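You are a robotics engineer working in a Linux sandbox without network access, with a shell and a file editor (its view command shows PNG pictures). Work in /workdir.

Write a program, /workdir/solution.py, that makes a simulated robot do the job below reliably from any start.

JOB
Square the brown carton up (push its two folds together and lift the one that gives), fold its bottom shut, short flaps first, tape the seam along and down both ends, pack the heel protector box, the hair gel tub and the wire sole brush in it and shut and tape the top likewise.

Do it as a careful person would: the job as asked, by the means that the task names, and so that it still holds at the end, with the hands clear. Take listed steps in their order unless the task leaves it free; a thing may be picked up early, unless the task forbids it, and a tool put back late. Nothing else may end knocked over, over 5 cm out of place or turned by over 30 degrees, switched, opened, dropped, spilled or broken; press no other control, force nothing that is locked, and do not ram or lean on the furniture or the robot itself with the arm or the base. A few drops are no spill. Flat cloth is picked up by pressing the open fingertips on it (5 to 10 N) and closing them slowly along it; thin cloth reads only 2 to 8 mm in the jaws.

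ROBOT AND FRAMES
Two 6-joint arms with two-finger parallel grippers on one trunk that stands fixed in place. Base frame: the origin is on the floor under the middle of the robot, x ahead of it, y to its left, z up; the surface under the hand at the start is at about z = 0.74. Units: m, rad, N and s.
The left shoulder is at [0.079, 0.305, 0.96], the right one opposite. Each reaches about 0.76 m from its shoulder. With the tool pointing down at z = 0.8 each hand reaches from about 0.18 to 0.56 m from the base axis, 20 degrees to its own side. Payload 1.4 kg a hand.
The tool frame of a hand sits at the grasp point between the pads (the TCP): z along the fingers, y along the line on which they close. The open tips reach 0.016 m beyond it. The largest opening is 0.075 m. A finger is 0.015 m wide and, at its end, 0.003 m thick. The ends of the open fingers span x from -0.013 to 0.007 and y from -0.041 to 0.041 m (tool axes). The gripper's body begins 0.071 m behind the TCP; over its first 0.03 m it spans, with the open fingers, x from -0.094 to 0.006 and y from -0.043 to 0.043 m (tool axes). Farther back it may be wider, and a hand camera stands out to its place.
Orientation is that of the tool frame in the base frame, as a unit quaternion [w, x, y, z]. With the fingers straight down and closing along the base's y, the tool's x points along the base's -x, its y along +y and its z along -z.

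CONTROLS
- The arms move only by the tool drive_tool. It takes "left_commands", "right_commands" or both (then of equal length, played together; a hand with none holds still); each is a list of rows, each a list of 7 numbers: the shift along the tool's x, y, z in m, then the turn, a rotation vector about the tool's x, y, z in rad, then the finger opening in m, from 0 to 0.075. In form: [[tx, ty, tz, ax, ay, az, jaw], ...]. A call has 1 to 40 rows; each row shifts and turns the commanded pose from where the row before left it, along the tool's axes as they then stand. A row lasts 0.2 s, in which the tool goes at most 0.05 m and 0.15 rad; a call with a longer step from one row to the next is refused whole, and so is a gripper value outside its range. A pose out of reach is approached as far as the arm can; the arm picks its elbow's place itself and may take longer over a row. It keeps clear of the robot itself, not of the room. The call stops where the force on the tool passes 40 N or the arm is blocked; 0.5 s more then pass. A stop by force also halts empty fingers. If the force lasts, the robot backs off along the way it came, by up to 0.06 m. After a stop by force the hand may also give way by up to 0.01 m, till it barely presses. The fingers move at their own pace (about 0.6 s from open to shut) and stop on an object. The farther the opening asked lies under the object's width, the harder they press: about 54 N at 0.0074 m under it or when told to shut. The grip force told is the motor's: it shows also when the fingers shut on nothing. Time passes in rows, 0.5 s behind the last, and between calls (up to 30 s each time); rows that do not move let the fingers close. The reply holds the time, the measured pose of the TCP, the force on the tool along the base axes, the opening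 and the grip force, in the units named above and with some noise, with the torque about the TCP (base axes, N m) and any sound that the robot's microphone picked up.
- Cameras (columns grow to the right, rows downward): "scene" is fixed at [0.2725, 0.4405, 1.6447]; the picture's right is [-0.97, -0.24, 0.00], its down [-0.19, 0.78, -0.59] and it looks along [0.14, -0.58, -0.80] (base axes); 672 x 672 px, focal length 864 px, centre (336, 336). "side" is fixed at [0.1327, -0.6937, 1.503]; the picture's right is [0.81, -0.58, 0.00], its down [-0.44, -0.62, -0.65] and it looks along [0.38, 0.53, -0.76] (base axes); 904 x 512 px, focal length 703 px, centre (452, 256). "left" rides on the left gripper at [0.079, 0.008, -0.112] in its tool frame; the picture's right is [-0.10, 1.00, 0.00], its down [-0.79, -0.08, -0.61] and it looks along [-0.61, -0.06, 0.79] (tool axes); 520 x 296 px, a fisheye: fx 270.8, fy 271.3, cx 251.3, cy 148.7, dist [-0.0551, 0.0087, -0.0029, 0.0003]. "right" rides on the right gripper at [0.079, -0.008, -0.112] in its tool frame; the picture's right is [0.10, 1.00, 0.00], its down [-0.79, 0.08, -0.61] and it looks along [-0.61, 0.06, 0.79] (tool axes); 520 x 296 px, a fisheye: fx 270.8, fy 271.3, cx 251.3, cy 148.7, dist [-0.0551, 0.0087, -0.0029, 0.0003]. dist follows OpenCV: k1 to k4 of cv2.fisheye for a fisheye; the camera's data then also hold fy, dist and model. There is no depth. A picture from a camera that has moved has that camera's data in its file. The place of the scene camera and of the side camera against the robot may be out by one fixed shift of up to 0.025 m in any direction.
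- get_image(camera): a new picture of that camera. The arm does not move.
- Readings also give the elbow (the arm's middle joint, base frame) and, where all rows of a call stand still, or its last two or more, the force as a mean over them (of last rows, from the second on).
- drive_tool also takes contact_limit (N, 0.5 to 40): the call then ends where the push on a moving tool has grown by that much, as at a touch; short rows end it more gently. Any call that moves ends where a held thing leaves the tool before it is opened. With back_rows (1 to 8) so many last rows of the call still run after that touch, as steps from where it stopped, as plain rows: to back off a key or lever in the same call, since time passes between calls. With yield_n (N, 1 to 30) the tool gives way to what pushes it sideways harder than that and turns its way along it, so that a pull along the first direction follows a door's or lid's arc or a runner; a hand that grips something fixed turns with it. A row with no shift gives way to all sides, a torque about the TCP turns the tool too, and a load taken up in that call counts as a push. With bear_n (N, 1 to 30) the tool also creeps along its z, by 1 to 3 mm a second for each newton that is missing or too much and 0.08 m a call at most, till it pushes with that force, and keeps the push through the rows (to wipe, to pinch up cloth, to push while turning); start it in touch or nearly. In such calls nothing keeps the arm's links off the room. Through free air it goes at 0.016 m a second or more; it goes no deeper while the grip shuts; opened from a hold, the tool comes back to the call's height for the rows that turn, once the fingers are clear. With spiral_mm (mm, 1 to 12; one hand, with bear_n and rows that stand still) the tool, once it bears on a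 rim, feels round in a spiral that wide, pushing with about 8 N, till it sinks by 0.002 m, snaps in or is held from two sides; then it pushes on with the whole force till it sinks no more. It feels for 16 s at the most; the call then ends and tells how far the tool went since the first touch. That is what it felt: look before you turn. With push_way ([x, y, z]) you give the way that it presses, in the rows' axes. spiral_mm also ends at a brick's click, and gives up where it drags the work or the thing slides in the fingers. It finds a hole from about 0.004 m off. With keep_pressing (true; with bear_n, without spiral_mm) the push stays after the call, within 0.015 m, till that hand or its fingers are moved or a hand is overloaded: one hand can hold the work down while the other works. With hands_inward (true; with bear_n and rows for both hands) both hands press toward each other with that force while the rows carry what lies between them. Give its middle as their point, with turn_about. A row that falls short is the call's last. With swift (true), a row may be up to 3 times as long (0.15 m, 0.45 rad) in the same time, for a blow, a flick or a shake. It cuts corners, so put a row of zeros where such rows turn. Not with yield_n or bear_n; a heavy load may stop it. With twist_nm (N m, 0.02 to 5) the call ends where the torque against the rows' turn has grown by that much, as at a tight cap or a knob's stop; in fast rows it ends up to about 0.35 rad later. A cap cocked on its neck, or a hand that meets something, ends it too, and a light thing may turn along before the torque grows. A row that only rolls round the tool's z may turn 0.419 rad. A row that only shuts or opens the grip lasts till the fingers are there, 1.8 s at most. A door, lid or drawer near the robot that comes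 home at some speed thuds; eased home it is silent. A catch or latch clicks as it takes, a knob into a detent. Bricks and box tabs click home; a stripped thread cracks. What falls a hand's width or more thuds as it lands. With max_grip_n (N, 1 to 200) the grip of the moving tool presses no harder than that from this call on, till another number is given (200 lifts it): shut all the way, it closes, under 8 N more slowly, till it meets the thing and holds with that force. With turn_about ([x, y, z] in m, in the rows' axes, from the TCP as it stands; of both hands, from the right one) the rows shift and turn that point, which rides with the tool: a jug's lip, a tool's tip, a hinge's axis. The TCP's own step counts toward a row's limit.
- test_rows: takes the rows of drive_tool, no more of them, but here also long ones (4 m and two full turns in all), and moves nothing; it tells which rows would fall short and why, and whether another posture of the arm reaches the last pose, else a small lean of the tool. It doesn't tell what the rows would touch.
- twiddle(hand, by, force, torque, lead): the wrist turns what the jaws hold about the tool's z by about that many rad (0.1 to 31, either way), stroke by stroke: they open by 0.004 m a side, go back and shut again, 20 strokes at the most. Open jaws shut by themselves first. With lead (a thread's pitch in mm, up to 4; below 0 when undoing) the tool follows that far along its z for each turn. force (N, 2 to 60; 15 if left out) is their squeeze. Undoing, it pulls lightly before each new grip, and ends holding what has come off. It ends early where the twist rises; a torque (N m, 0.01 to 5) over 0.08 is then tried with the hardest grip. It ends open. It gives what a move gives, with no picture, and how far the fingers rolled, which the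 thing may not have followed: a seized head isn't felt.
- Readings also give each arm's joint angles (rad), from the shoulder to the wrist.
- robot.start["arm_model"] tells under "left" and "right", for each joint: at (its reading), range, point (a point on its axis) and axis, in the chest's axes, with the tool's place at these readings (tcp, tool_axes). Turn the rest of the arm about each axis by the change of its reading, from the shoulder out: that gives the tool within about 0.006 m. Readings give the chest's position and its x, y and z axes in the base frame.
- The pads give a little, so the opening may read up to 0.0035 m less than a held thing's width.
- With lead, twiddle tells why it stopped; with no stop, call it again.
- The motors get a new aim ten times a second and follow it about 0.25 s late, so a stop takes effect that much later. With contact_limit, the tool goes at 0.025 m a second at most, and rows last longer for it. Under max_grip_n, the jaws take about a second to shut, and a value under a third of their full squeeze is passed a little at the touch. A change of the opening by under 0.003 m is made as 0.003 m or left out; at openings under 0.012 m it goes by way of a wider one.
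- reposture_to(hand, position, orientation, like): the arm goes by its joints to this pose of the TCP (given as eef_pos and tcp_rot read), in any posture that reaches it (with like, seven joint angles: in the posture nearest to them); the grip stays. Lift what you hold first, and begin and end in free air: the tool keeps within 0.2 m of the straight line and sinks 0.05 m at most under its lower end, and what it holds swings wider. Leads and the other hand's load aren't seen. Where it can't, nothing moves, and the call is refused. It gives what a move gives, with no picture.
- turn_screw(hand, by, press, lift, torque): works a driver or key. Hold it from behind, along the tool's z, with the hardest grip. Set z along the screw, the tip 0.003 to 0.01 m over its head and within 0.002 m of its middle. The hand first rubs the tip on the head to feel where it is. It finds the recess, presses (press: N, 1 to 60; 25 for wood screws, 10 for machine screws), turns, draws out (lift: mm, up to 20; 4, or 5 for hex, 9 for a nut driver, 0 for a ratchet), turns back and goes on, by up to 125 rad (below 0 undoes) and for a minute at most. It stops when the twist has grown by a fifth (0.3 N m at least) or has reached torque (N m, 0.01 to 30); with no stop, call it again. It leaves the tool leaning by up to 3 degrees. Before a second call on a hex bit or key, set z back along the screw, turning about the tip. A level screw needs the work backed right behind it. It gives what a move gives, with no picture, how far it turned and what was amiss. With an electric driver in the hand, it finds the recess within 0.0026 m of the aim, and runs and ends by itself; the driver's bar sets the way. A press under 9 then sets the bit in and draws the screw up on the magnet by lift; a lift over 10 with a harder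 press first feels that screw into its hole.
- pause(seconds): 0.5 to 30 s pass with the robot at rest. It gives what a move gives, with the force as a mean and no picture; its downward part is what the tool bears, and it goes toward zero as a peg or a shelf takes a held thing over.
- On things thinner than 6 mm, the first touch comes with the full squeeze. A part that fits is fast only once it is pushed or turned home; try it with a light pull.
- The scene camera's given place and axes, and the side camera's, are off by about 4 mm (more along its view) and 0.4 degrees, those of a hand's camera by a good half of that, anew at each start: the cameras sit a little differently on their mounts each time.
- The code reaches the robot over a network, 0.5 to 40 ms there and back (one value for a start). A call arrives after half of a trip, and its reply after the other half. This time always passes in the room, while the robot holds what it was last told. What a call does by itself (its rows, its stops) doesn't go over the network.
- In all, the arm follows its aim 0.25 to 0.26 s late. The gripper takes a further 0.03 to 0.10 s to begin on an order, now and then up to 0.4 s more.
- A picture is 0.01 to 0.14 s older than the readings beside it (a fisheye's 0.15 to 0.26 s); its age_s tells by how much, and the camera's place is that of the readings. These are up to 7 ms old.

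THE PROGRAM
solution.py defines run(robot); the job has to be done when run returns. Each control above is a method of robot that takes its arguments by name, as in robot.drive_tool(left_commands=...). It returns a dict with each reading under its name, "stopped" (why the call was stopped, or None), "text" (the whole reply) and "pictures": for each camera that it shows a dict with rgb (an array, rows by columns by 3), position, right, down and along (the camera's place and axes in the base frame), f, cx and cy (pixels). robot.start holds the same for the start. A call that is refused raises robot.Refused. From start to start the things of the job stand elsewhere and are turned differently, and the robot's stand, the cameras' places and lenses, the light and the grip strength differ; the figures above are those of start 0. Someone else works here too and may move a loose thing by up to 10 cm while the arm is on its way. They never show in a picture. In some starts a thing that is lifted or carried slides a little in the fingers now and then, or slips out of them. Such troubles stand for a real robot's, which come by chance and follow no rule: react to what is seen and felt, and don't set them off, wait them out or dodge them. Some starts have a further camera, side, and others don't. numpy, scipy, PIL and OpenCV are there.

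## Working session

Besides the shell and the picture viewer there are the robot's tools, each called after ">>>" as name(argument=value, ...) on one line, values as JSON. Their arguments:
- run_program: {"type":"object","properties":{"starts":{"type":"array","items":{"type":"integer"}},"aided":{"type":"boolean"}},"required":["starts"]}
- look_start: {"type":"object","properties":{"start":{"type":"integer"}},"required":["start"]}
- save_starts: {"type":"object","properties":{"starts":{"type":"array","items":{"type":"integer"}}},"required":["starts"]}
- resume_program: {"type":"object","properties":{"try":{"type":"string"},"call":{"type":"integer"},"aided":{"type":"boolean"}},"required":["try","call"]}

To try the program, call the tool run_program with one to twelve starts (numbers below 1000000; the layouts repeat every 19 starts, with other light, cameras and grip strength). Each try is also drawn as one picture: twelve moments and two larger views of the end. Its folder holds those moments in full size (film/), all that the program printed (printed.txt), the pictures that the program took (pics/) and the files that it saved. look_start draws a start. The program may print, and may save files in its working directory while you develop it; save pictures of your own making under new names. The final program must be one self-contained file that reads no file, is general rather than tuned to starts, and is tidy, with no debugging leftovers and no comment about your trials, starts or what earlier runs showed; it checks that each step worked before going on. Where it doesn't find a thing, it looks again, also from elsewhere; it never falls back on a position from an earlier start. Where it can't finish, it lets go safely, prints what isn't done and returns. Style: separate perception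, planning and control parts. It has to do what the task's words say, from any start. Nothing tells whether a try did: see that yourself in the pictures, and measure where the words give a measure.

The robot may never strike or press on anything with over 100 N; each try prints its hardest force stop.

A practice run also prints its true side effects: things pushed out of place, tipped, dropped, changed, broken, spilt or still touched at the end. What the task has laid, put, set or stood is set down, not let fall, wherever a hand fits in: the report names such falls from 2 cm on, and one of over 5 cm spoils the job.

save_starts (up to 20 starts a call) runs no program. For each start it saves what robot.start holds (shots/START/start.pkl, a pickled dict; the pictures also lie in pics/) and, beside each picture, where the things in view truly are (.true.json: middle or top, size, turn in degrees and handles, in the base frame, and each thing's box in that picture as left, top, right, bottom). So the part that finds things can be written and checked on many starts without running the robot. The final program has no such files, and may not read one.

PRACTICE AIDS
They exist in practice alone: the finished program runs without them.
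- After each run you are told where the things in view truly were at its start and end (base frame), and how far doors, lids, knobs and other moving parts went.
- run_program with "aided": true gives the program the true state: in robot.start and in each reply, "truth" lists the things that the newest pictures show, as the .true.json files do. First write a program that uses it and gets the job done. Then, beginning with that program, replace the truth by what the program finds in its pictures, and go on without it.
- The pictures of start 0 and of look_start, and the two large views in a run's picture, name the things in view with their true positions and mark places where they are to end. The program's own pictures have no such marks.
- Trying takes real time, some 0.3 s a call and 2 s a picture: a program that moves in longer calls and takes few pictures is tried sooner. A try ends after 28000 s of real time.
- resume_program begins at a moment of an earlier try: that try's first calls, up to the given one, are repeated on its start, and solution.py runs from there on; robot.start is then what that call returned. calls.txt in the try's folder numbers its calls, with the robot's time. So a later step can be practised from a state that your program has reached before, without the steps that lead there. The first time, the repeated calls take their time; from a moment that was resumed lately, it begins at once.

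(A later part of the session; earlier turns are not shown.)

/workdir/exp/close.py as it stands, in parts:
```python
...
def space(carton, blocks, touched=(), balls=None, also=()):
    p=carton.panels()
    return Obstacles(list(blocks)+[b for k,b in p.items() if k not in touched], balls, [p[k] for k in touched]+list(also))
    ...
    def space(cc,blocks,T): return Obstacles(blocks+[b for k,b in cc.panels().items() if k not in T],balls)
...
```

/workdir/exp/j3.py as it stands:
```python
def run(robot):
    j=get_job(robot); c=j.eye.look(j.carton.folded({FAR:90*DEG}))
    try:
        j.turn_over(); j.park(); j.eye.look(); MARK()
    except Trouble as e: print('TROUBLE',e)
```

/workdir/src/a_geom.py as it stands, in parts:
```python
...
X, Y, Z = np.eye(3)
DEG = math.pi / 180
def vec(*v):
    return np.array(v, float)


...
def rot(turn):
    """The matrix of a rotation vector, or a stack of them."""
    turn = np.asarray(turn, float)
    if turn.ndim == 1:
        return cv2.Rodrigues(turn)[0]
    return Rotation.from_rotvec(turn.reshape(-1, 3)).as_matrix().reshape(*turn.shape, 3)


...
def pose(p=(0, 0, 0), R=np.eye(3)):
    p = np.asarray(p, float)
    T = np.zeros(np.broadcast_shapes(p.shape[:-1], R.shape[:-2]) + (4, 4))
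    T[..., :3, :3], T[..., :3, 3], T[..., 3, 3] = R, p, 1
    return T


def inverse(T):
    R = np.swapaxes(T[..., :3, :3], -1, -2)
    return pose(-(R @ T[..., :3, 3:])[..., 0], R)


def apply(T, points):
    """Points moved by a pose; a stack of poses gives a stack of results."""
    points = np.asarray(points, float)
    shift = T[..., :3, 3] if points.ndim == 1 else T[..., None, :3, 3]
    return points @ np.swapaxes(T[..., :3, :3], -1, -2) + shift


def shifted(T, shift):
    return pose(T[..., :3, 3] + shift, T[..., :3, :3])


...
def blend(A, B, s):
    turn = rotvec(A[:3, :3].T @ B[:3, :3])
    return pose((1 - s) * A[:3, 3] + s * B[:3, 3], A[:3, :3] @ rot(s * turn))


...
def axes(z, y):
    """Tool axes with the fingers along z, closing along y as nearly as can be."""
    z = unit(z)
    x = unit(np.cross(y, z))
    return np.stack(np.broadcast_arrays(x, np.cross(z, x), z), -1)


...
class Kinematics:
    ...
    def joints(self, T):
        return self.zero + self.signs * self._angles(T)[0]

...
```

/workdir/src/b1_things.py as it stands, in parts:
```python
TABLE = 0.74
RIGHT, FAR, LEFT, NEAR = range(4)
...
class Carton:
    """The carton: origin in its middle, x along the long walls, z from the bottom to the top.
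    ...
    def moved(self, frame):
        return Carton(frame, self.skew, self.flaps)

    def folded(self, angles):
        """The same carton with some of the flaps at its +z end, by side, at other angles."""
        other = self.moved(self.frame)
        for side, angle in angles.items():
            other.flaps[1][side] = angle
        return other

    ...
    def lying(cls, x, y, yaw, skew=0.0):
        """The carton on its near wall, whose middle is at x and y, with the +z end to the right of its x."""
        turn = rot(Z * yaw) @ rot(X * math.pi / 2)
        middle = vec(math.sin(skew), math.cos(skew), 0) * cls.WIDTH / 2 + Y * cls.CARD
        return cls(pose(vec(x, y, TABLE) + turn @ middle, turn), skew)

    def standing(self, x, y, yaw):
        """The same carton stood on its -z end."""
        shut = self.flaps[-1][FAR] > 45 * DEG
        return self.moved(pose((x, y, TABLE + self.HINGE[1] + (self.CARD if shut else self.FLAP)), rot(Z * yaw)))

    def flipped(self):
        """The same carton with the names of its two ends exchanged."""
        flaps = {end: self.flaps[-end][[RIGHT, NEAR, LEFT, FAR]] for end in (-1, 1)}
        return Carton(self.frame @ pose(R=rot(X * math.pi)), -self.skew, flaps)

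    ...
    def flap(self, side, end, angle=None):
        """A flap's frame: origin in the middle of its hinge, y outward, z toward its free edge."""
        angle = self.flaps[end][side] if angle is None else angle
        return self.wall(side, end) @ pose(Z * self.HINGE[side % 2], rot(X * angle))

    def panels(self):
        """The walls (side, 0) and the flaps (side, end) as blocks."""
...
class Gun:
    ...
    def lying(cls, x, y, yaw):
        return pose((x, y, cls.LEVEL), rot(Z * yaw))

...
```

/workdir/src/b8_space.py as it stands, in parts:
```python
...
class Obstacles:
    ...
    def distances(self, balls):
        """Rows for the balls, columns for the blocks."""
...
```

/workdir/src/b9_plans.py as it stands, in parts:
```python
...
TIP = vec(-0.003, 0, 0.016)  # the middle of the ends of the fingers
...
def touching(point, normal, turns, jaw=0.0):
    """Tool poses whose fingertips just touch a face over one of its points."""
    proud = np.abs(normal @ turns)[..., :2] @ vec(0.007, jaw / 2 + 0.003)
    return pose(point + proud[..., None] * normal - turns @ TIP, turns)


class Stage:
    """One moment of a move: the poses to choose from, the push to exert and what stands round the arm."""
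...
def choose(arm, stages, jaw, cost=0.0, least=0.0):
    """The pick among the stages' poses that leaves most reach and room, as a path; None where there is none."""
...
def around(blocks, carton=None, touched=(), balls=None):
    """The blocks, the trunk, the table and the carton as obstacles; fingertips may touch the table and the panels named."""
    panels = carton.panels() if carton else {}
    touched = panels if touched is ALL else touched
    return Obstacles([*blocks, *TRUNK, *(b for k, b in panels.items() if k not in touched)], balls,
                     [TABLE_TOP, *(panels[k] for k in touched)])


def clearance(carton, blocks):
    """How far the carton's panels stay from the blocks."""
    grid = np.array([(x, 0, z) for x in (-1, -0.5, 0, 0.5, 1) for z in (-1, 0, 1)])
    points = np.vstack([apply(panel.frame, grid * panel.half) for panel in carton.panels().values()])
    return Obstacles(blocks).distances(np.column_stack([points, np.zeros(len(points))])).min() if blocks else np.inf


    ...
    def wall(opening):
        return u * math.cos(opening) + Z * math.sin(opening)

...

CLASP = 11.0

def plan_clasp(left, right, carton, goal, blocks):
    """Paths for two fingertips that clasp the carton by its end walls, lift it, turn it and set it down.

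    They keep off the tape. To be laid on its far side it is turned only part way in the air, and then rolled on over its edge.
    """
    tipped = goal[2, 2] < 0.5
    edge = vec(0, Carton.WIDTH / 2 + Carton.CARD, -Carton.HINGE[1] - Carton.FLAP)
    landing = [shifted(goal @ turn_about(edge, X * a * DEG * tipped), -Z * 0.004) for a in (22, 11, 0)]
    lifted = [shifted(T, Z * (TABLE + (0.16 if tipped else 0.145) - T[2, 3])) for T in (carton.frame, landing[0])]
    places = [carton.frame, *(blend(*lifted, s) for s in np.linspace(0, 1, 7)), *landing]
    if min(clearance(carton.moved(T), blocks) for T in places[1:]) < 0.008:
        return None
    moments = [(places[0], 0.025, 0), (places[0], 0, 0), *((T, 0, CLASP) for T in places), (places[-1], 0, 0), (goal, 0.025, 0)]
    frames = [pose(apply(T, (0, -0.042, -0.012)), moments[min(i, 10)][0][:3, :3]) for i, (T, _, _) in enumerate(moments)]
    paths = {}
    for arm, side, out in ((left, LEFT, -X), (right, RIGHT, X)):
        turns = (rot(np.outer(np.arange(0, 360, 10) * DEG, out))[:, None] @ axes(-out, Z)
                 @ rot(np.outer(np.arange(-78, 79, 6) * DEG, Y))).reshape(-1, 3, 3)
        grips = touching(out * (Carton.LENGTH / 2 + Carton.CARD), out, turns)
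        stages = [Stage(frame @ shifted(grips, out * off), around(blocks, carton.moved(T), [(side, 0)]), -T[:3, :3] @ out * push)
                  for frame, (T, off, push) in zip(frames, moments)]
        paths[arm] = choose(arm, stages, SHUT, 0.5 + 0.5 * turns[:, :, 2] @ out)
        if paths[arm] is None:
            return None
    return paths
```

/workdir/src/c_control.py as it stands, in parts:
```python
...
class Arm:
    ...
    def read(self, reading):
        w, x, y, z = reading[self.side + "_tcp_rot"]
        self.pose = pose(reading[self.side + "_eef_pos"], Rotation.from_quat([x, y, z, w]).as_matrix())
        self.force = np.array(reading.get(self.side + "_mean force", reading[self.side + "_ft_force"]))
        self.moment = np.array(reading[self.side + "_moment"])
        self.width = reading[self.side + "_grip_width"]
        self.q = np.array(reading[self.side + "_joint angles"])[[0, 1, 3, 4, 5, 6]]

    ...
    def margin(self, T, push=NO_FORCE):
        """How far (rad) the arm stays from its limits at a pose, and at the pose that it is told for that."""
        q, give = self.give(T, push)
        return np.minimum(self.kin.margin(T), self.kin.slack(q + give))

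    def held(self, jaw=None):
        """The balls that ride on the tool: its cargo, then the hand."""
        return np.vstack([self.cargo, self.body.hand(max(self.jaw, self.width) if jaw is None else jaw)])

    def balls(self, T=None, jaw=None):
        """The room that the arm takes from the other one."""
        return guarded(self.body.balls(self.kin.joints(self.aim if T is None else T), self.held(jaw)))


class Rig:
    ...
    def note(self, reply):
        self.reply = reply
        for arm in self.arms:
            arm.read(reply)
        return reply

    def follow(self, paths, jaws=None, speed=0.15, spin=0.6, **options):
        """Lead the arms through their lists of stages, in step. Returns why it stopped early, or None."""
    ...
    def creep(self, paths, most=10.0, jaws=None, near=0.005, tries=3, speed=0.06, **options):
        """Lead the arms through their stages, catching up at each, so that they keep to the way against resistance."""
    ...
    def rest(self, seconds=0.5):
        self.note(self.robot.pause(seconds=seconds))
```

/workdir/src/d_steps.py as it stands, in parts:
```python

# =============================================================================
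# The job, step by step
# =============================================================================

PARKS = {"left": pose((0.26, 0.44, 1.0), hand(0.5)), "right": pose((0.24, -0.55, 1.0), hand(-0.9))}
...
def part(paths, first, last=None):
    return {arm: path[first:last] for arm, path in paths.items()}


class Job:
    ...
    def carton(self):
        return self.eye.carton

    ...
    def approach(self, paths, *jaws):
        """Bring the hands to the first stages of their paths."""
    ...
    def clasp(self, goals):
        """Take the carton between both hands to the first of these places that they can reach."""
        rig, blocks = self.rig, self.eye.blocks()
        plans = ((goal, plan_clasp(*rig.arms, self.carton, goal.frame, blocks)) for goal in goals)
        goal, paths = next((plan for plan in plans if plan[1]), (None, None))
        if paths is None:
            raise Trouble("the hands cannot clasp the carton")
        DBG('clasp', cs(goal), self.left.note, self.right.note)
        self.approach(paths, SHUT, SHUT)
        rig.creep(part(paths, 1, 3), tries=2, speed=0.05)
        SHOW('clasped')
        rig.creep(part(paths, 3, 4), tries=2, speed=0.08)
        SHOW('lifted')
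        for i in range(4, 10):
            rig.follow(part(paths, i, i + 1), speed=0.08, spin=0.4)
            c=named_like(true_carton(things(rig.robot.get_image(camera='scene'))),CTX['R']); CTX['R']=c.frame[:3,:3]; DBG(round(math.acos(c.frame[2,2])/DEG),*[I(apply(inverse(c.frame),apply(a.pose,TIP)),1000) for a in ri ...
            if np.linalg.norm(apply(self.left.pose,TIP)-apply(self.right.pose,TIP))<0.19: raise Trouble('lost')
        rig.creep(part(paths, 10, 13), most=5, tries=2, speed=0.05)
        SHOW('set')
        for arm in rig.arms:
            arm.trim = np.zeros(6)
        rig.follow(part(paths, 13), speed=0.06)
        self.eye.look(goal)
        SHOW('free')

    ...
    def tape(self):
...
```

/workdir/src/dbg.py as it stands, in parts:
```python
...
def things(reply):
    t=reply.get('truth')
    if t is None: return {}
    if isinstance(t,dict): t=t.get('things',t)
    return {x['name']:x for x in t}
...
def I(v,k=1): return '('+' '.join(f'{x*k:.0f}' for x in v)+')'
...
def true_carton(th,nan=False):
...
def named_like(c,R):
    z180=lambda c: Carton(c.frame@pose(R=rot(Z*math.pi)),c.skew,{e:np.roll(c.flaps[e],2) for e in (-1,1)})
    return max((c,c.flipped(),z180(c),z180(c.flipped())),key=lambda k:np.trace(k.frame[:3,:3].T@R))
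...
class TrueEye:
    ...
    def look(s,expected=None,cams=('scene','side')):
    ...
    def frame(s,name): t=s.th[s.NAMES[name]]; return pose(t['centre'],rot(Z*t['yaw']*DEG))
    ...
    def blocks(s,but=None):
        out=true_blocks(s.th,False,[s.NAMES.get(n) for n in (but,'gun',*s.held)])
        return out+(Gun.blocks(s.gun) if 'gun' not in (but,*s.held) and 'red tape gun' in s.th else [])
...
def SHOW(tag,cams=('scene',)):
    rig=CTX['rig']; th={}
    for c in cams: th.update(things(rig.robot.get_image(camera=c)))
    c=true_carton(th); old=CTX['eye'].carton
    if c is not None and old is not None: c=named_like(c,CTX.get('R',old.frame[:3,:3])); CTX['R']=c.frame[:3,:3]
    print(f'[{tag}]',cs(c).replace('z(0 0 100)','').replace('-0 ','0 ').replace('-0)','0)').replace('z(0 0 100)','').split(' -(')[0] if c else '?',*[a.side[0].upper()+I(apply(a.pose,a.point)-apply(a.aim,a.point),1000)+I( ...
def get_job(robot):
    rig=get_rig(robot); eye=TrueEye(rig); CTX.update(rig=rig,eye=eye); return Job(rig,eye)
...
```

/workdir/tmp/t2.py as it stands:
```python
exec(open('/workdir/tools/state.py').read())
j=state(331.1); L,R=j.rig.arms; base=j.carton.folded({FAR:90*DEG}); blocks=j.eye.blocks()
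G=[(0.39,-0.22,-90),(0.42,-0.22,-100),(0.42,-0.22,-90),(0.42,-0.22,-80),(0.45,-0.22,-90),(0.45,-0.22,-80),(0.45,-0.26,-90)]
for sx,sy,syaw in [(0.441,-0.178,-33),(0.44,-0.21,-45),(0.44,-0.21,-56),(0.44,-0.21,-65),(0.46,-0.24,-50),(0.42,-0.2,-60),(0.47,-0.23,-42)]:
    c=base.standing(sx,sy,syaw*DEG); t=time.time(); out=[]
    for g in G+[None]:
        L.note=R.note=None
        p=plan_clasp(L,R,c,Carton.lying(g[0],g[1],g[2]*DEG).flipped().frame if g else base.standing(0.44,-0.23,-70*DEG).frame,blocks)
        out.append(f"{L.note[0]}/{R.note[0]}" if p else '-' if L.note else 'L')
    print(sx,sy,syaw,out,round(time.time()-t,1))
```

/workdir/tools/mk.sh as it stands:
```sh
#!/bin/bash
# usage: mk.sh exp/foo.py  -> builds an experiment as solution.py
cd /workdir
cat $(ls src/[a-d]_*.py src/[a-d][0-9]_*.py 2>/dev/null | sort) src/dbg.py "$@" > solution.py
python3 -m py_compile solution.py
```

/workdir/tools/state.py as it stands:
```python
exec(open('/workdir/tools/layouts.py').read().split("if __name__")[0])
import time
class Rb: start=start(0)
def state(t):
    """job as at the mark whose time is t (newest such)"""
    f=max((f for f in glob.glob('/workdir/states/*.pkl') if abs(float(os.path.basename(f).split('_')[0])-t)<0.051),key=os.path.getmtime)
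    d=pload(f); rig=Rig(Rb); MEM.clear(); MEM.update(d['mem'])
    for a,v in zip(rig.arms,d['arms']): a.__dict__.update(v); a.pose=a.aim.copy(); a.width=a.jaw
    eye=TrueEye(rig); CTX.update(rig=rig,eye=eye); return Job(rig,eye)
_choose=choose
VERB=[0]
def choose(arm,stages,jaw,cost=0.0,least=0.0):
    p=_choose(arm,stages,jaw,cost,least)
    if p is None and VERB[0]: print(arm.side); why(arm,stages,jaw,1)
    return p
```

>>> resume_program(try="069_start0", call=318, aided=true)

```text
start 0: the program ran to its end; ended at 374 s after 50 calls; force stops 0; side effects: none; picture: runs/076_start0/film.png
truly, at the start (base frame, m): brown carton middle [0.43, -0.27, 0.742], turned -58.0 degrees; heel protector box middle [0.326, 0.103, 0.764], turned -165.0 degrees; brown carton inside top [0.394, -0.292, 0.808], turned -58.0 degrees; hair gel tub middle [0.406, 0.044, 0.766], turned -168.0 degrees; wire sole brush middle [0.383, -0.042, 0.761], turned -171.0 degrees; brown carton front bottom flap middle [0.361, -0.312, 0.742], turned to 0.0 degrees (shut 90.0, open 0.0); brown carton left bottom flap middle [0.346, -0.28, 0.748], turned to 0.0 degrees (shut 90.0, open 0.0); brown carton back bottom flap middle [0.429, -0.423, 0.75], turned to 0.0 degrees (shut 90.0, open 0.0); brown carton left wall middle [0.412, -0.24, 0.748], turned to 2.0 degrees (shut 90.0, open 0.0); brown carton back wall middle [0.498, -0.381, 0.75], turned to 178.0 degrees (shut 90.0, open 0.0); brown carton left top flap middle [0.478, -0.199, 0.748], turned to 0.0 degrees (shut 90.0, open 0.0); brown carton front top flap middle [0.499, -0.227, 0.742], turned to 0.0 degrees (shut 90.0, open 0.0); brown carton back top flap middle [0.567, -0.338, 0.75], turned to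 0.0 degrees (shut 90.0, open 0.0); red tape gun middle [0.46, -0.673, 0.769], turned 5.0 degrees; goods board middle [0.366, 0.038, 0.744], turned -168.0 degrees; carton leaflet middle [0.785, -0.317, 0.873], turned -107.0 degrees
truly, at the end (base frame, m): brown carton middle [0.35, -0.236, 0.854], turned -83.0 degrees; heel protector box middle [0.326, 0.103, 0.764], turned -165.0 degrees; brown carton inside top [0.416, -0.228, 0.896], turned -83.0 degrees; hair gel tub middle [0.406, 0.044, 0.766], turned -168.0 degrees; wire sole brush middle [0.379, -0.013, 0.761], turned -175.0 degrees; brown carton right bottom flap middle [0.424, -0.297, 0.898], turned to 89.8 degrees (shut 90.0, open 0.0); brown carton left bottom flap middle [0.408, -0.16, 0.897], turned to 91.3 degrees (shut 90.0, open 0.0); brown carton right wall middle [0.428, -0.33, 0.854], turned to 89.8 degrees (shut 90.0, open 0.0); brown carton front bottom flap middle [0.383, -0.232, 0.902], turned to 90.2 degrees (shut 90.0, open 0.0); brown carton left wall middle [0.405, -0.127, 0.854], turned to 89.8 degrees (shut 90.0, open 0.0); brown carton back bottom flap middle [0.45, -0.225, 0.902], turned to 90.1 degrees (shut 90.0, open 0.0); brown carton right top flap middle [0.428, -0.33, 0.777], turned to -0.0 degrees (shut 90.0, open 0.0); brown carton back wall middle [0.483, -0.221, 0.854], turned to 90.2 degrees (shut 90.0, open 0.0); brown carton front top flap middle [0.35, -0.236, 0.773], turned to 0.7 degrees (shut 90.0, open 0.0); brown carton left top flap middle [0.405, -0.128, 0.777], turned to 1.2 degrees (shut 90.0, open 0.0); brown carton back top flap middle [0.482, -0.221, 0.773], turned to 0.6 degrees (shut 90.0, open 0.0)
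truly, parts that move: brown carton front bottom flap turns from 90 (shut) to 0 (open) degrees: 0 at the start, 0 to 90.3 on the way, 90.2 at the end; brown carton left bottom flap turns from 90 (shut) to 0 (open) degrees: 0 at the start, 0 to 91.5 on the way, 91.3 at the end; brown carton back bottom flap turns from 90 (shut) to 0 (open) degrees: 0 at the start, 0 to 90.4 on the way, 90.1 at the end; brown carton left wall turns from 90 (shut) to 0 (open) degrees: 2 at the start, 2 to 89.9 on the way, 89.8 at the end; brown carton back wall turns from 90 (shut) to 0 (open) degrees: 178 at the start, 90.1 to 178 on the way, 90.2 at the end; brown carton left top flap turns from 90 (shut) to 0 (open) degrees: 0 at the start, 0 to 1.2 on the way, 1.2 at the end; brown carton front top flap turns from 90 (shut) to 0 (open) degrees: 0 at the start, 0 to 0.7 on the way, 0.7 at the end; brown carton back top flap turns from 90 (shut) to 0 (open) degrees: 0 at the start, 0 to 1.2 on the way, 0.6 at the end
resume at [330.9      0.2603   0.4393   0.9988   0.2377  -0.5508   0.9975] nearest 0.0006480740698408238
clasp c(440 -230 854) yaw-70 z(0 0 100) sk0 +(90 90 92 90) -(0 0 0 0) (0.84, 0.0019, 0.0019) (0.37, 0.0105, 0.0122)
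[clasped] c(444 -189 857) yaw-39 z(3 -2 100) sk0 +(90 90 92 90) L(10 -3 8)(-16 16 2) R(3 -2 -0)(12 -9 1)
[lifted] c(445 -190 875) yaw-40 z(6 0 100) sk0 +(90 90 92 90) L(11 -2 -3)(-8 7 0) R(1 -5 -4)(7 -6 -4)
5 (-105 -42 -11) (109 -26 -2)
5 (-106 -42 -12) (109 -26 -2)
5 (-106 -45 -11) (109 -27 -2)
5 (-106 -46 -11) (109 -28 -2)
5 (-106 -46 -10) (110 -28 -2)
6 (-106 -47 -10) (110 -28 -3)
[set] c(440 -240 858) yaw-76 z(1 -4 100) sk0 +(90 90 92 90) L(4 -7 15)(-1 15 6) R(1 -5 -1)(2 -13 -1)
[free] c(437 -238 854) yaw-76  sk0 +(90 90 0 90) L(-3 -2 -4)(3 -4 0) R(-3 0 -0)(-1 2 -0)
MARK  t 360.7 call 355
clasp c(420 -220 809) yaw-100 z(98 -17 -0) sk0 +(90 90 92 90) -(-0 1 1 1) (0.3, 0.0175, 0.0176) (0.21, 0.0143, 0.0153)
[clasped] c(436 -235 854) yaw-77  sk0 +(90 90 92 90) L(-2 -3 3)(-3 12 0) R(-1 2 2)(4 -12 -3)
[lifted] c(437 -235 854) yaw-76  sk0 +(90 90 92 90) L(1 -1 -1)(-1 8 1) R(-0 2 -1)(3 -9 -2)
0 (-103 -43 43) (111 -42 40)
0 (-77 -48 90) (81 -51 54)
TROUBLE lost
```

```bash
cd /workdir && cat > exp/c1.py <<'EOF'
def plan_try(arm,out,side,carton,blocks,tilt,F,jaw):
    tilts=np.arange(-78,79,6)*DEG
    turns=(rot(np.outer(np.arange(0,360,10)*DEG,out))[:,None]@axes(-out,Z)@rot(np.outer(tilts,Y))).reshape(-1,3,3)
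    tt=np.tile(tilts,36)
    grips=touching(out*(0.1036),out,turns,jaw); T=carton.frame@pose((0,-0.025,-0.015))
    st=[Stage(shifted(T,Z*h)@shifted(grips,out*off),around(blocks,carton,[(side,0)]),-T[:3,:3]@out*push) for h,off,push in ((0,0.02,0),(0,0,0),(0,0,F),(0.025,0,F),(0,0,F),(0,0.02,0))]
    p=choose(arm,st,jaw,20*np.abs(tt-tilt*DEG))
    R=carton.frame[:3,:3].T@p[1][0][:3,:3]
    print(arm.side[0],'n in tool',I(out@R,100),'up in tool',I(Z@R,100),end=' ')
    return p
def run(robot):
    j=get_job(robot); rig=j.rig; L,R=rig.arms
    for tilt,F,jaw in ((-60,11,0),(-24,11,0),(24,11,0),(60,11,0),(-24,17,0),(24,17,0)):
        c=j.eye.look(); b=j.eye.blocks()
        try:
            p={L:plan_try(L,-X,LEFT,c,b,tilt,F,jaw),R:plan_try(R,X,RIGHT,c,b,tilt,F,jaw)}
            j.approach(p,jaw,jaw); rig.follow(part(p,1,3),speed=0.08); rig.follow(part(p,3,4),speed=0.04)
            for k in range(2):
                c=named_like(true_carton(things(rig.robot.get_image(camera='scene'))),j.carton.frame[:3,:3]); print(F,'z',round(c.frame[2,3]*1000),*[I(apply(inverse(c.frame),apply(a.pose,TIP)),1000) for a in rig.arms],end=' '); rig.rest(1)
            print(); rig.follow(part(p,4),speed=0.08)
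        except Exception as e: print('fail',e)
EOF
tools/mk.sh exp/c1.py
```

```text
(no output)
```

>>> resume_program(try="076_start0", call=355, aided=true)

```text
start 0: the program ran to its end; ended at 460 s after 80 calls; force stops 0; side effects: none; picture: runs/077_start0/film.png
truly, at the start (base frame, m): brown carton middle [0.43, -0.27, 0.742], turned -58.0 degrees; heel protector box middle [0.326, 0.103, 0.764], turned -165.0 degrees; brown carton inside top [0.394, -0.292, 0.808], turned -58.0 degrees; hair gel tub middle [0.406, 0.044, 0.766], turned -168.0 degrees; wire sole brush middle [0.383, -0.042, 0.761], turned -171.0 degrees; brown carton front bottom flap middle [0.361, -0.312, 0.742], turned to 0.0 degrees (shut 90.0, open 0.0); brown carton left bottom flap middle [0.346, -0.28, 0.748], turned to 0.0 degrees (shut 90.0, open 0.0); brown carton back bottom flap middle [0.429, -0.423, 0.75], turned to 0.0 degrees (shut 90.0, open 0.0); brown carton left wall middle [0.412, -0.24, 0.748], turned to 2.0 degrees (shut 90.0, open 0.0); brown carton back wall middle [0.498, -0.381, 0.75], turned to 178.0 degrees (shut 90.0, open 0.0); brown carton left top flap middle [0.478, -0.199, 0.748], turned to 0.0 degrees (shut 90.0, open 0.0); brown carton front top flap middle [0.499, -0.227, 0.742], turned to 0.0 degrees (shut 90.0, open 0.0); brown carton back top flap middle [0.567, -0.338, 0.75], turned to 0.0 degrees (shut 90.0, open 0.0); red tape gun middle [0.46, -0.673, 0.769], turned 5.0 degrees; goods board middle [0.366, 0.038, 0.744], turned -168.0 degrees; carton leaflet middle [0.785, -0.317, 0.873], turned -107.0 degrees
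truly, at the end (base frame, m): brown carton middle [0.36, -0.224, 0.854], turned -91.0 degrees; heel protector box middle [0.326, 0.103, 0.764], turned -165.0 degrees; brown carton inside top [0.427, -0.225, 0.896], turned -91.0 degrees; hair gel tub middle [0.406, 0.044, 0.766], turned -168.0 degrees; wire sole brush middle [0.379, -0.013, 0.761], turned -175.0 degrees; brown carton left wall middle [0.428, -0.123, 0.854], turned to 89.8 degrees (shut 90.0, open 0.0); brown carton right wall middle [0.425, -0.327, 0.854], turned to 89.8 degrees (shut 90.0, open 0.0); brown carton left top flap middle [0.428, -0.124, 0.777], turned to 1.2 degrees (shut 90.0, open 0.0); brown carton right bottom flap middle [0.426, -0.294, 0.898], turned to 89.7 degrees (shut 90.0, open 0.0); brown carton right top flap middle [0.425, -0.327, 0.777], turned to -0.0 degrees (shut 90.0, open 0.0); brown carton left bottom flap middle [0.428, -0.156, 0.897], turned to 91.3 degrees (shut 90.0, open 0.0); brown carton front bottom flap middle [0.393, -0.224, 0.902], turned to 90.0 degrees (shut 90.0, open 0.0); brown carton front top flap middle [0.36, -0.224, 0.773], turned to 0.0 degrees (shut 90.0, open 0.0); brown carton back bottom flap middle [0.46, -0.226, 0.902], turned to 89.8 degrees (shut 90.0, open 0.0); goods board middle [0.366, 0.038, 0.744], turned -168.0 degrees; brown carton back wall middle [0.494, -0.226, 0.854], turned to 90.2 degrees (shut 90.0, open 0.0)
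truly, parts that move: brown carton front bottom flap turns from 90 (shut) to 0 (open) degrees: 0 at the start, 0 to 90.3 on the way, 90 at the end; brown carton left bottom flap turns from 90 (shut) to 0 (open) degrees: 0 at the start, 0 to 91.5 on the way, 91.3 at the end; brown carton back bottom flap turns from 90 (shut) to 0 (open) degrees: 0 at the start, 0 to 90.4 on the way, 89.8 at the end; brown carton left wall turns from 90 (shut) to 0 (open) degrees: 2 at the start, 2 to 89.9 on the way, 89.8 at the end; brown carton back wall turns from 90 (shut) to 0 (open) degrees: 178 at the start, 90.1 to 178 on the way, 90.2 at the end; brown carton left top flap turns from 90 (shut) to 0 (open) degrees: 0 at the start, 0 to 1.2 on the way, 1.2 at the end; brown carton front top flap turns from 90 (shut) to 0 (open) degrees: 0 at the start, -0.1 to 0.7 on the way, 0 at the end; brown carton back top flap turns from 90 (shut) to 0 (open) degrees: 0 at the start, 0 to 1.2 on the way, 1 at the end
resume at [360.7      0.3528  -0.1069   0.8475   0.4322  -0.3756   0.8523] nearest 0.000282842712474686
l n in tool (-59 0 -81) up in tool (-0 100 0) r n in tool (-87 0 -50) up in tool (43 50 -75) 11 z 865 (-110 -27 -13) (109 -18 -11) 11 z 864 (-110 -28 -13) (110 -18 -11) 
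l n in tool (-41 0 -91) up in tool (16 98 -7) r n in tool (-59 0 -81) up in tool (52 77 -38) 11 z 862 (-107 -27 -6) (107 -13 -6) 11 z 862 (-107 -28 -7) (107 -13 -5) 
l n in tool (41 -0 -91) up in tool (-59 77 -26) r n in tool (91 0 -41) up in tool (-14 -94 -31) 11 z 870 (-100 -31 -6) (110 -22 -16) 11 z 870 (-100 -31 -7) (109 -22 -16) 
l n in tool (87 -0 -50) up in tool (-17 94 -30) r n in tool (87 -0 -50) up in tool (-17 -94 -30) 11 z 873 (-110 -29 -11) (111 -26 -15) 11 z 874 (-110 -29 -11) (111 -26 -15) 
l n in tool (-41 0 -91) up in tool (-0 100 0) r n in tool (-50 0 -87) up in tool (66 64 -38) 17 z 869 (-103 -29 -9) (105 -16 -15) 17 z 869 (-103 -29 -9) (105 -16 -15) 
l n in tool (41 -0 -91) up in tool (-59 77 -26) r n in tool (74 -0 -67) up in tool (-66 17 -73) 17 z 859 (-100 -28 2) (102 -26 4) 17 z 860 (-100 -27 2) (103 -27 3)
```

```bash
cd /workdir && python3 - <<'EOF'
p='src/b9_plans.py'; s=open(p).read()
old=s[s.index("    lifted = [shifted(T, Z * (TABLE + (0.16 if tipped"):s.index("    if min(clearance(carton.moved(T), blocks) for T in places[1:])")]
s=s.replace(old,'''    turning = [blend(carton.frame, landing[0], s) for s in np.linspace(0, 1, 7)]
    places = [carton.frame, *(shifted(T, Z * (TABLE + 0.022 - apply(T, edge)[2])) for T in turning), *landing]
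''')
s=s.replace("apply(T, (0, -0.042, -0.012))","apply(T, (0, -0.02, -0.018))")
s=s.replace("They keep off the tape. To be laid","To be laid")
open(p,'w').write(s)
p='src/d_steps.py'; s=open(p).read()
old=s[s.index("        rig.creep(part(paths, 1, 3), tries=2, speed=0.05)"):s.index("        for i in range(4, 10):")]
s=s.replace(old,'''        rig.follow(part(paths, 1, 3), speed=0.08)
''').replace("for i in range(4, 10):\n            rig.follow(part(paths, i, i + 1), speed=0.08, spin=0.4)","for i in range(3, 13):\n            rig.follow(part(paths, i, i + 1), speed=0.04, spin=0.3)")
s=s.replace('''        rig.creep(part(paths, 10, 13), most=5, tries=2, speed=0.05)
        SHOW('set')
        for arm in rig.arms:
            arm.trim = np.zeros(6)
''','')
open(p,'w').write(s)
EOF
python3 tmp/t2.py | head -4; tools/mk.sh exp/j3.py
```

```text
0.441 -0.178 -33 ['-', '-', '-', '-', '-', '-', '-', '0.88/0.42'] 0.6
0.44 -0.21 -45 ['0.33/0.29', '0.35/0.31', '0.31/0.29', '0.31/0.26', '0.29/0.29', '0.36/0.24', '0.42/0.25', '0.59/0.31'] 0.7
0.44 -0.21 -56 ['0.43/0.25', '0.35/0.33', '0.41/0.25', '0.31/0.21', '0.48/0.25', '0.53/0.24', '0.42/0.23', '0.51/0.35'] 0.7
0.44 -0.21 -65 ['0.43/0.21', '0.48/0.31', '0.5/0.21', '0.49/0.27', '0.48/0.23', '0.53/0.24', '0.5/0.28', '0.32/0.34'] 0.7
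```

>>> resume_program(try="076_start0", call=355, aided=true)

```text
start 0: the program crashed; ended at 371 s after 10 calls; force stops 0; side effects: carton right is still touched; carton left is still touched; picture: runs/078_start0/film.png
truly, at the start (base frame, m): brown carton middle [0.43, -0.27, 0.742], turned -58.0 degrees; heel protector box middle [0.326, 0.103, 0.764], turned -165.0 degrees; brown carton inside top [0.394, -0.292, 0.808], turned -58.0 degrees; hair gel tub middle [0.406, 0.044, 0.766], turned -168.0 degrees; wire sole brush middle [0.383, -0.042, 0.761], turned -171.0 degrees; brown carton front bottom flap middle [0.361, -0.312, 0.742], turned to 0.0 degrees (shut 90.0, open 0.0); brown carton left bottom flap middle [0.346, -0.28, 0.748], turned to 0.0 degrees (shut 90.0, open 0.0); brown carton back bottom flap middle [0.429, -0.423, 0.75], turned to 0.0 degrees (shut 90.0, open 0.0); brown carton left wall middle [0.412, -0.24, 0.748], turned to 2.0 degrees (shut 90.0, open 0.0); brown carton back wall middle [0.498, -0.381, 0.75], turned to 178.0 degrees (shut 90.0, open 0.0); brown carton left top flap middle [0.478, -0.199, 0.748], turned to 0.0 degrees (shut 90.0, open 0.0); brown carton front top flap middle [0.499, -0.227, 0.742], turned to 0.0 degrees (shut 90.0, open 0.0); brown carton back top flap middle [0.567, -0.338, 0.75], turned to 0.0 degrees (shut 90.0, open 0.0); red tape gun middle [0.46, -0.673, 0.769], turned 5.0 degrees; goods board middle [0.366, 0.038, 0.744], turned -168.0 degrees; carton leaflet middle [0.785, -0.317, 0.873], turned -107.0 degrees
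truly, at the end (base frame, m): brown carton middle [0.37, -0.25, 0.854], turned -76.0 degrees; heel protector box middle [0.326, 0.103, 0.764], turned -165.0 degrees; brown carton inside top [0.435, -0.234, 0.896], turned -76.0 degrees; hair gel tub middle [0.406, 0.044, 0.766], turned -168.0 degrees; wire sole brush middle [0.379, -0.013, 0.761], turned -175.0 degrees; brown carton left wall middle [0.41, -0.135, 0.854], turned to 89.9 degrees (shut 90.0, open 0.0); brown carton right wall middle [0.46, -0.333, 0.854], turned to 89.8 degrees (shut 90.0, open 0.0); brown carton right bottom flap middle [0.452, -0.3, 0.898], turned to 89.8 degrees (shut 90.0, open 0.0); brown carton left bottom flap middle [0.418, -0.167, 0.897], turned to 91.5 degrees (shut 90.0, open 0.0); brown carton left top flap middle [0.41, -0.136, 0.777], turned to 1.2 degrees (shut 90.0, open 0.0); brown carton right top flap middle [0.46, -0.333, 0.777], turned to -0.0 degrees (shut 90.0, open 0.0); brown carton front bottom flap middle [0.402, -0.242, 0.902], turned to 90.2 degrees (shut 90.0, open 0.0); brown carton back bottom flap middle [0.467, -0.226, 0.902], turned to 90.2 degrees (shut 90.0, open 0.0); brown carton back wall middle [0.5, -0.218, 0.854], turned to 90.2 degrees (shut 90.0, open 0.0); brown carton front top flap middle [0.37, -0.25, 0.773], turned to 0.7 degrees (shut 90.0, open 0.0); brown carton back top flap middle [0.499, -0.218, 0.773], turned to 0.6 degrees (shut 90.0, open 0.0)
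truly, parts that move: brown carton front bottom flap turns from 90 (shut) to 0 (open) degrees: 0 at the start, 0 to 90.2 on the way, 90.2 at the end; brown carton left bottom flap turns from 90 (shut) to 0 (open) degrees: 0 at the start, 0 to 91.5 on the way, 91.5 at the end; brown carton back bottom flap turns from 90 (shut) to 0 (open) degrees: 0 at the start, 0 to 90.2 on the way, 90.2 at the end; brown carton left wall turns from 90 (shut) to 0 (open) degrees: 2 at the start, 2 to 89.9 on the way, 89.9 at the end; brown carton back wall turns from 90 (shut) to 0 (open) degrees: 178 at the start, 90.2 to 178 on the way, 90.2 at the end; brown carton left top flap turns from 90 (shut) to 0 (open) degrees: 0 at the start, 0 to 1.2 on the way, 1.2 at the end; brown carton front top flap turns from 90 (shut) to 0 (open) degrees: 0 at the start, 0 to 0.7 on the way, 0.7 at the end; brown carton back top flap turns from 90 (shut) to 0 (open) degrees: 0 at the start, 0 to 0.6 on the way, 0.6 at the end
resume at [360.7      0.3528  -0.1069   0.8475   0.4322  -0.3756   0.8523] nearest 0.000282842712474686
clasp c(420 -220 809) yaw-100 z(98 -17 -0) sk0 +(90 90 92 90) -(-0 1 1 1) (0.48, 0.0214, 0.0214) (0.33, 0.0198, 0.023)
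Traceback (most recent call last):
  File "solution.py", line 1586, in run
    j.turn_over(); j.park(); j.eye.look(); MARK()
    ~~~~~~~~~~~^^
  File "solution.py", line 1189, in turn_over
    self.clasp([self.carton.moved(other.flipped().frame) for other in lying] + [self.carton.standing(0.44, -0.23, -70 * DEG)])
    ~~~~~~~~~~^^^^^^^^^^^^^^^^^^^^^^^^^^^^^^^^^^^^^^^^^^^^^^^^^^^^^^^^^^^^^^^^^^^^^^^^^^^^^^^^^^^^^^^^^^^^^^^^^^^^^^^^^^^^^^^^
  File "solution.py", line 1180, in clasp
    c=named_like(true_carton(things(rig.robot.get_image(camera='scene'))),CTX['R']); CTX['R']=c.frame[:3,:3]; DBG(round(math.acos(c.frame[2,2])/DEG),*[I(apply(inverse(c.frame),apply(a.pose,TIP)),1000) for a in rig.arms])
                                                                          ~~~^^^^^
KeyError: 'R'
```

```bash
cd /workdir && sed -i "s/camera='scene'))),CTX\['R'\]); CTX/camera='scene'))),CTX.get('R',self.carton.frame[:3,:3])); CTX/; s/DBG(round(math.acos(c.frame\[2,2\])\/DEG),/DBG(round(math.acos(min(1,c.frame[2,2]))\/DEG),round(c.frame[2,3]*1000),/" src/d_steps.py; tools/mk.sh exp/j3.py
```

```text
(no output)
```

>>> resume_program(try="076_start0", call=355, aided=true)

```text
start 0: the program ran to its end; ended at 393 s after 37 calls; force stops 0; side effects: none; picture: runs/079_start0/film.png
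truly, at the start (base frame, m): brown carton middle [0.43, -0.27, 0.742], turned -58.0 degrees; heel protector box middle [0.326, 0.103, 0.764], turned -165.0 degrees; brown carton inside top [0.394, -0.292, 0.808], turned -58.0 degrees; hair gel tub middle [0.406, 0.044, 0.766], turned -168.0 degrees; wire sole brush middle [0.383, -0.042, 0.761], turned -171.0 degrees; brown carton front bottom flap middle [0.361, -0.312, 0.742], turned to 0.0 degrees (shut 90.0, open 0.0); brown carton left bottom flap middle [0.346, -0.28, 0.748], turned to 0.0 degrees (shut 90.0, open 0.0); brown carton back bottom flap middle [0.429, -0.423, 0.75], turned to 0.0 degrees (shut 90.0, open 0.0); brown carton left wall middle [0.412, -0.24, 0.748], turned to 2.0 degrees (shut 90.0, open 0.0); brown carton back wall middle [0.498, -0.381, 0.75], turned to 178.0 degrees (shut 90.0, open 0.0); brown carton left top flap middle [0.478, -0.199, 0.748], turned to 0.0 degrees (shut 90.0, open 0.0); brown carton front top flap middle [0.499, -0.227, 0.742], turned to 0.0 degrees (shut 90.0, open 0.0); brown carton back top flap middle [0.567, -0.338, 0.75], turned to 0.0 degrees (shut 90.0, open 0.0); red tape gun middle [0.46, -0.673, 0.769], turned 5.0 degrees; goods board middle [0.366, 0.038, 0.744], turned -168.0 degrees; carton leaflet middle [0.785, -0.317, 0.873], turned -107.0 degrees
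truly, at the end (base frame, m): brown carton middle [0.334, -0.202, 0.854], turned -99.0 degrees; heel protector box middle [0.326, 0.103, 0.764], turned -165.0 degrees; brown carton inside top [0.4, -0.212, 0.896], turned -99.0 degrees; hair gel tub middle [0.406, 0.044, 0.766], turned -168.0 degrees; wire sole brush middle [0.379, -0.013, 0.761], turned -175.0 degrees; red tape gun middle [0.396, -0.612, 0.769], turned 30.0 degrees; brown carton right wall middle [0.384, -0.313, 0.854], turned to 89.8 degrees (shut 90.0, open 0.0); brown carton right bottom flap middle [0.389, -0.28, 0.898], turned to 89.8 degrees (shut 90.0, open 0.0); brown carton right top flap middle [0.384, -0.313, 0.777], turned to -0.0 degrees (shut 90.0, open 0.0); brown carton front bottom flap middle [0.367, -0.207, 0.902], turned to 90.1 degrees (shut 90.0, open 0.0); brown carton back bottom flap middle [0.433, -0.218, 0.902], turned to 90.1 degrees (shut 90.0, open 0.0); brown carton back wall middle [0.466, -0.223, 0.854], turned to 90.2 degrees (shut 90.0, open 0.0); brown carton front top flap middle [0.334, -0.202, 0.773], turned to 0.7 degrees (shut 90.0, open 0.0); brown carton left bottom flap middle [0.411, -0.144, 0.897], turned to 91.4 degrees (shut 90.0, open 0.0)
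truly, parts that move: brown carton front bottom flap turns from 90 (shut) to 0 (open) degrees: 0 at the start, 0 to 90.2 on the way, 90.1 at the end; brown carton left bottom flap turns from 90 (shut) to 0 (open) degrees: 0 at the start, 0 to 91.5 on the way, 91.4 at the end; brown carton back bottom flap turns from 90 (shut) to 0 (open) degrees: 0 at the start, 0 to 90.2 on the way, 90.1 at the end; brown carton left wall turns from 90 (shut) to 0 (open) degrees: 2 at the start, 2 to 89.9 on the way, 89.8 at the end; brown carton back wall turns from 90 (shut) to 0 (open) degrees: 178 at the start, 90.2 to 178 on the way, 90.2 at the end; brown carton left top flap turns from 90 (shut) to 0 (open) degrees: 0 at the start, 0 to 1.2 on the way, 1.2 at the end; brown carton front top flap turns from 90 (shut) to 0 (open) degrees: 0 at the start, 0 to 0.7 on the way, 0.7 at the end; brown carton back top flap turns from 90 (shut) to 0 (open) degrees: 0 at the start, 0 to 0.6 on the way, 0.6 at the end
resume at [360.7      0.3528  -0.1069   0.8475   0.4322  -0.3756   0.8523] nearest 0.000282842712474686
clasp c(420 -220 809) yaw-100 z(98 -17 -0) sk0 +(90 90 92 90) -(-0 1 1 1) (0.48, 0.0214, 0.0214) (0.33, 0.0198, 0.023)
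0 854 (-101 -23 5) (111 -22 1)
0 854 (-102 -30 20) (111 -28 19)
0 854 (-103 -34 29) (111 -32 28)
0 854 (-103 -37 40) (111 -35 35)
0 854 (-104 -42 42) (110 -41 37)
0 854 (-104 -42 37) (110 -43 37)
2 857 (-104 -43 26) (110 -43 25)
3 858 (-103 -42 2) (111 -43 -2)
2 858 (-103 -21 -14) (110 -22 -16)
2 858 (-103 0 -29) (111 -0 -33)
[free] c(400 -213 854) yaw-99 z(0 0 -100) sk0 +(0 0 1 1) L(-2 1 -3)(9 -3 -1) R(0 2 1)(-2 2 1)
MARK  t 393.1 call 392
TROUBLE no hand can carry the carton on
```

```bash
cd /workdir && cp src/b9_plans.py exp/old_b9_ctx10.py && cp src/d_steps.py exp/old_d_ctx10.py && python3 - <<'EOF'
p='src/b9_plans.py'; s=open(p).read()
i=s.index("CLASP = 11.0")
s=s[:i].rstrip()+"\n"
s=s.replace('''

# =============================================================================
# Planning: shutting the flaps''','''

def plan_tipping(arm, carton, goal, blocks):
    """A path for a hand that takes a carton by the near one of the flaps that it stands on, and lays it on its far side.

    The fingers come at the flap from one end, where one of them pushes the short flap in.
    """
    end = LEFT if arm.side == "left" else RIGHT
    along = np.sign(carton.flap(NEAR, -1)[:3, 0] @ carton.wall(end)[:3, 1])
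    slants = np.arange(25, 56, 2.5) * DEG
    inward = np.outer(np.sin(slants), Z) - np.outer(np.cos(slants), X * along)
    pinch = pose((along * 0.085, Carton.CARD / 2, 0.038), np.concatenate([axes(inward, Y), axes(inward, -Y)]))
    edge = vec(0, Carton.WIDTH / 2 + Carton.CARD, -Carton.HINGE[1] - Carton.FLAP)
    turning = [blend(carton.frame, goal, s) for s in np.linspace(0, 1, 7)]
    places = [*(shifted(T, Z * (TABLE + 0.02 - apply(T, edge)[2])) for T in turning), shifted(goal, -Z * 0.003)]
    if min(clearance(carton.moved(T), blocks) for T in places[1:]) < 0.008:
        return None
    stages = []
    for T, back in [(carton.frame, 0.05), (carton.frame, 0), *((T, 0) for T in places), (places[-1], 0.05)]:
        there = carton.moved(T)
        solid = [panel for key, panel in there.panels().items() if key not in ((NEAR, -1), (end, -1))]
        stages.append(Stage(there.flap(NEAR, -1) @ pinch @ pose(-Z * back), around(blocks + solid)))
    return choose(arm, stages, 0.03, least=-0.002)


# =============================================================================
# Planning: shutting the flaps''')
open(p,'w').write(s)
EOF
cat > tmp/t2.py <<'EOF'
exec(open('/workdir/tools/state.py').read())
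j=state(331.1); L,R=j.rig.arms; base=j.carton.folded({FAR:90*DEG}); blocks=[]
G=[(0.42,-0.22,-110),(0.42,-0.22,-100),(0.42,-0.22,-90),(0.45,-0.22,-90),(0.45,-0.22,-75),(0.45,-0.22,-60)]
for a in (L,R):
  for sx,sy,syaw in [(0.441,-0.178,-33),(0.44,-0.21,-45),(0.44,-0.21,-56),(0.44,-0.21,-65),(0.46,-0.24,-50),(0.42,-0.2,-60)]:
    c=base.standing(sx,sy,syaw*DEG); t=time.time(); out=[]
    for g in G:
        a.note=None
        p=plan_tipping(a,c,Carton.lying(g[0],g[1],g[2]*DEG).flipped().frame,blocks)
        out.append(f"{a.note[0]}/{a.note[1]*1000:.0f}" if p else f'-{a.note[2]*1000:.0f}' if a.note else 'X')
    print(a.side,sx,sy,syaw,out,round(time.time()-t,1))
EOF
python3 tmp/t2.py
```

```text
left 0.441 -0.178 -33 ['X', 'X', '--23', '--23', '--19', '--19'] 0.1
left 0.44 -0.21 -45 ['X', 'X', '--10', '--14', '--10', '--10'] 0.1
left 0.44 -0.21 -56 ['X', 'X', '--10', '--14', '--10', '--10'] 0.1
left 0.44 -0.21 -65 ['X', 'X', '--10', '--14', '--10', '--10'] 0.1
left 0.46 -0.24 -50 ['X', 'X', '--10', '--14', '--10', '--10'] 0.1
left 0.42 -0.2 -60 ['X', 'X', '--10', '--14', '--10', '--10'] 0.1
right 0.441 -0.178 -33 ['X', 'X', 'X', 'X', 'X', 'X'] 0.1
right 0.44 -0.21 -45 ['X', 'X', 'X', 'X', 'X', 'X'] 0.1
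right 0.44 -0.21 -56 ['X', 'X', 'X', 'X', 'X', 'X'] 0.1
right 0.44 -0.21 -65 ['X', 'X', 'X', 'X', 'X', 'X'] 0.1
right 0.46 -0.24 -50 ['X', 'X', 'X', 'X', 'X', 'X'] 0.1
right 0.42 -0.2 -60 ['X', 'X', 'X', 'X', 'X', 'X'] 0.1
```

```bash
cd /workdir && cat > tmp/t3.py <<'EOF'
exec(open('/workdir/tools/state.py').read())
j=state(331.1); L,R=j.rig.arms; base=j.carton.folded({FAR:90*DEG}); blocks=[]
def choose(arm,stages,jaw,cost=0,least=0):
    for k in range(0,len(stages[0].poses),2):
        m=[float(arm.kin.margin(s.poses[k])) for s in stages]
        B=[arm.body.balls(arm.kin.joints(s.poses[k]),arm.held(jaw)) for s in stages]
        d=[s.space.distances(b[2:]) for s,b in zip(stages,B)]; i=int(np.argmin([x.min() for x in d])); w=np.unravel_index(d[i].argmin(),d[i].shape)
        print(k,'x',I(stages[1].poses[k][:3,0],100),'m',I(m,100),'room',I([x.min() for x in d],1000),int(w[0])+2,int(w[1]))
c=base.standing(0.44,-0.21,-56*DEG)
plan_tipping(L,c,Carton.lying(0.45,-0.22,-75*DEG).flipped().frame,blocks)
print([k for k in c.panels() if k not in ((NEAR,-1),(LEFT,-1))])
EOF
python3 tmp/t3.py
```

```text
0 x (23 -35 91) m (-104 -105 -105 -83 -62 -41 -17 12 13 7 -2) room (-45 -29 -21 -18 8 19 28 28 28 28 28) 9 10
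2 x (28 -42 87) m (-103 -104 -104 -84 -65 -45 -23 7 16 11 3) room (-41 -19 -17 -1 22 22 22 22 22 22 25) 9 10
4 x (32 -48 82) m (-102 -103 -103 -86 -69 -51 -30 0 20 15 9) room (-25 -13 -12 11 11 11 11 11 11 11 22) 9 10
6 x (36 -54 77) m (-102 -103 -103 -87 -73 -58 -39 -9 24 19 16) room (-2 -7 -0 -0 -0 -0 -0 -0 -0 -0 18) 9 10
8 x (39 -59 71) m (-101 -102 -102 -89 -78 -65 -50 -23 17 17 6) room (12 -9 -9 -9 -9 -9 -9 -9 -9 -9 14) 13 6
10 x (43 -64 64) m (-101 -102 -102 -92 -83 -74 -63 -44 7 7 -37) room (10 -16 -16 -16 -16 -16 -16 -16 -15 -15 10) 13 9
12 x (46 -68 57) m (-101 -101 -101 -94 -88 -83 -78 -73 -6 -6 -116) room (6 -15 -15 -15 -15 -15 -15 -15 -15 -15 22) 13 9
14 x (-25 39 -89) m (72 78 83 98 106 97 76 58 39 35 28) room (15 -10 -10 -10 -10 -10 -10 -10 -10 -10 20) 29 6
16 x (-30 45 -84) m (91 95 101 115 115 92 69 49 36 36 26) room (17 -12 -12 -12 -12 -12 -12 -12 -12 -12 17) 29 6
18 x (-34 51 -79) m (105 112 118 129 112 87 63 42 27 27 17) room (13 -18 -18 -18 -18 -18 -18 -18 -18 -18 13) 18 6
20 x (-37 56 -74) m (116 121 126 133 109 83 58 34 18 18 8) room (4 -20 -20 -20 -20 -20 -20 -20 -20 -20 4) 17 8
22 x (-41 61 -68) m (128 119 123 124 106 79 53 28 9 9 0) room (-7 -20 -20 -20 -20 -20 -20 -20 -20 -20 -7) 17 8
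24 x (-44 66 -61) m (133 115 116 110 102 77 50 24 1 1 -476) room (-11 -20 -20 -20 -20 -20 -20 -20 -20 -20 28) 17 8
[(0, 0), (0, -1), (0, 1), (1, 0), (1, -1), (1, 1), (2, 0), (2, 1), (3, 0), (3, 1)]
```

```bash
cd /workdir && cp exp/old_b9_ctx10.py src/b9_plans.py && python3 - <<'EOF'
s=open('exp/c1.py').read()
s=s[:s.index('def run(robot)')].replace("(0,-0.025,-0.015)","(0,-0.036,0.01)").replace("(0.025,0,F),(0,0,F),","(-0.03,0,F),(0,0,F),(0.025,0,F),(-0.03,0,F),(0,0,0),")+'''
def run(robot):
    j=get_job(robot); rig=j.rig; L,R=rig.arms
    for tilt,F,jaw in ((-18,11,0),(18,11,0),(60,11,0),(18,11,0.05)):
        c=j.eye.look(); b=j.eye.blocks()
        try:
            p={L:plan_try(L,-X,LEFT,c,b,tilt,F,jaw),R:plan_try(R,X,RIGHT,c,b,tilt,F,jaw)}; print()
            j.approach(p,jaw,jaw); rig.follow(part(p,1,2),speed=0.08)
            for k in range(2,7):
                rig.follow(part(p,k,k+1),speed=0.04)
                c=named_like(true_carton(things(rig.robot.get_image(camera='scene'))),j.carton.frame[:3,:3]); print(round(c.frame[2,3]*1000),*[I([apply(a.pose,TIP)[2]-0.864,a.force[2]/1000,a.force@c.frame[:3,0]/1000],1000) for a in rig.arms],end=' | ')
            print(); rig.follow(part(p,7),speed=0.08)
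        except Exception as e: print('fail',e)
'''
open('exp/c2.py','w').write(s)
EOF
tools/mk.sh exp/c2.py
```

```text
(no output)
```

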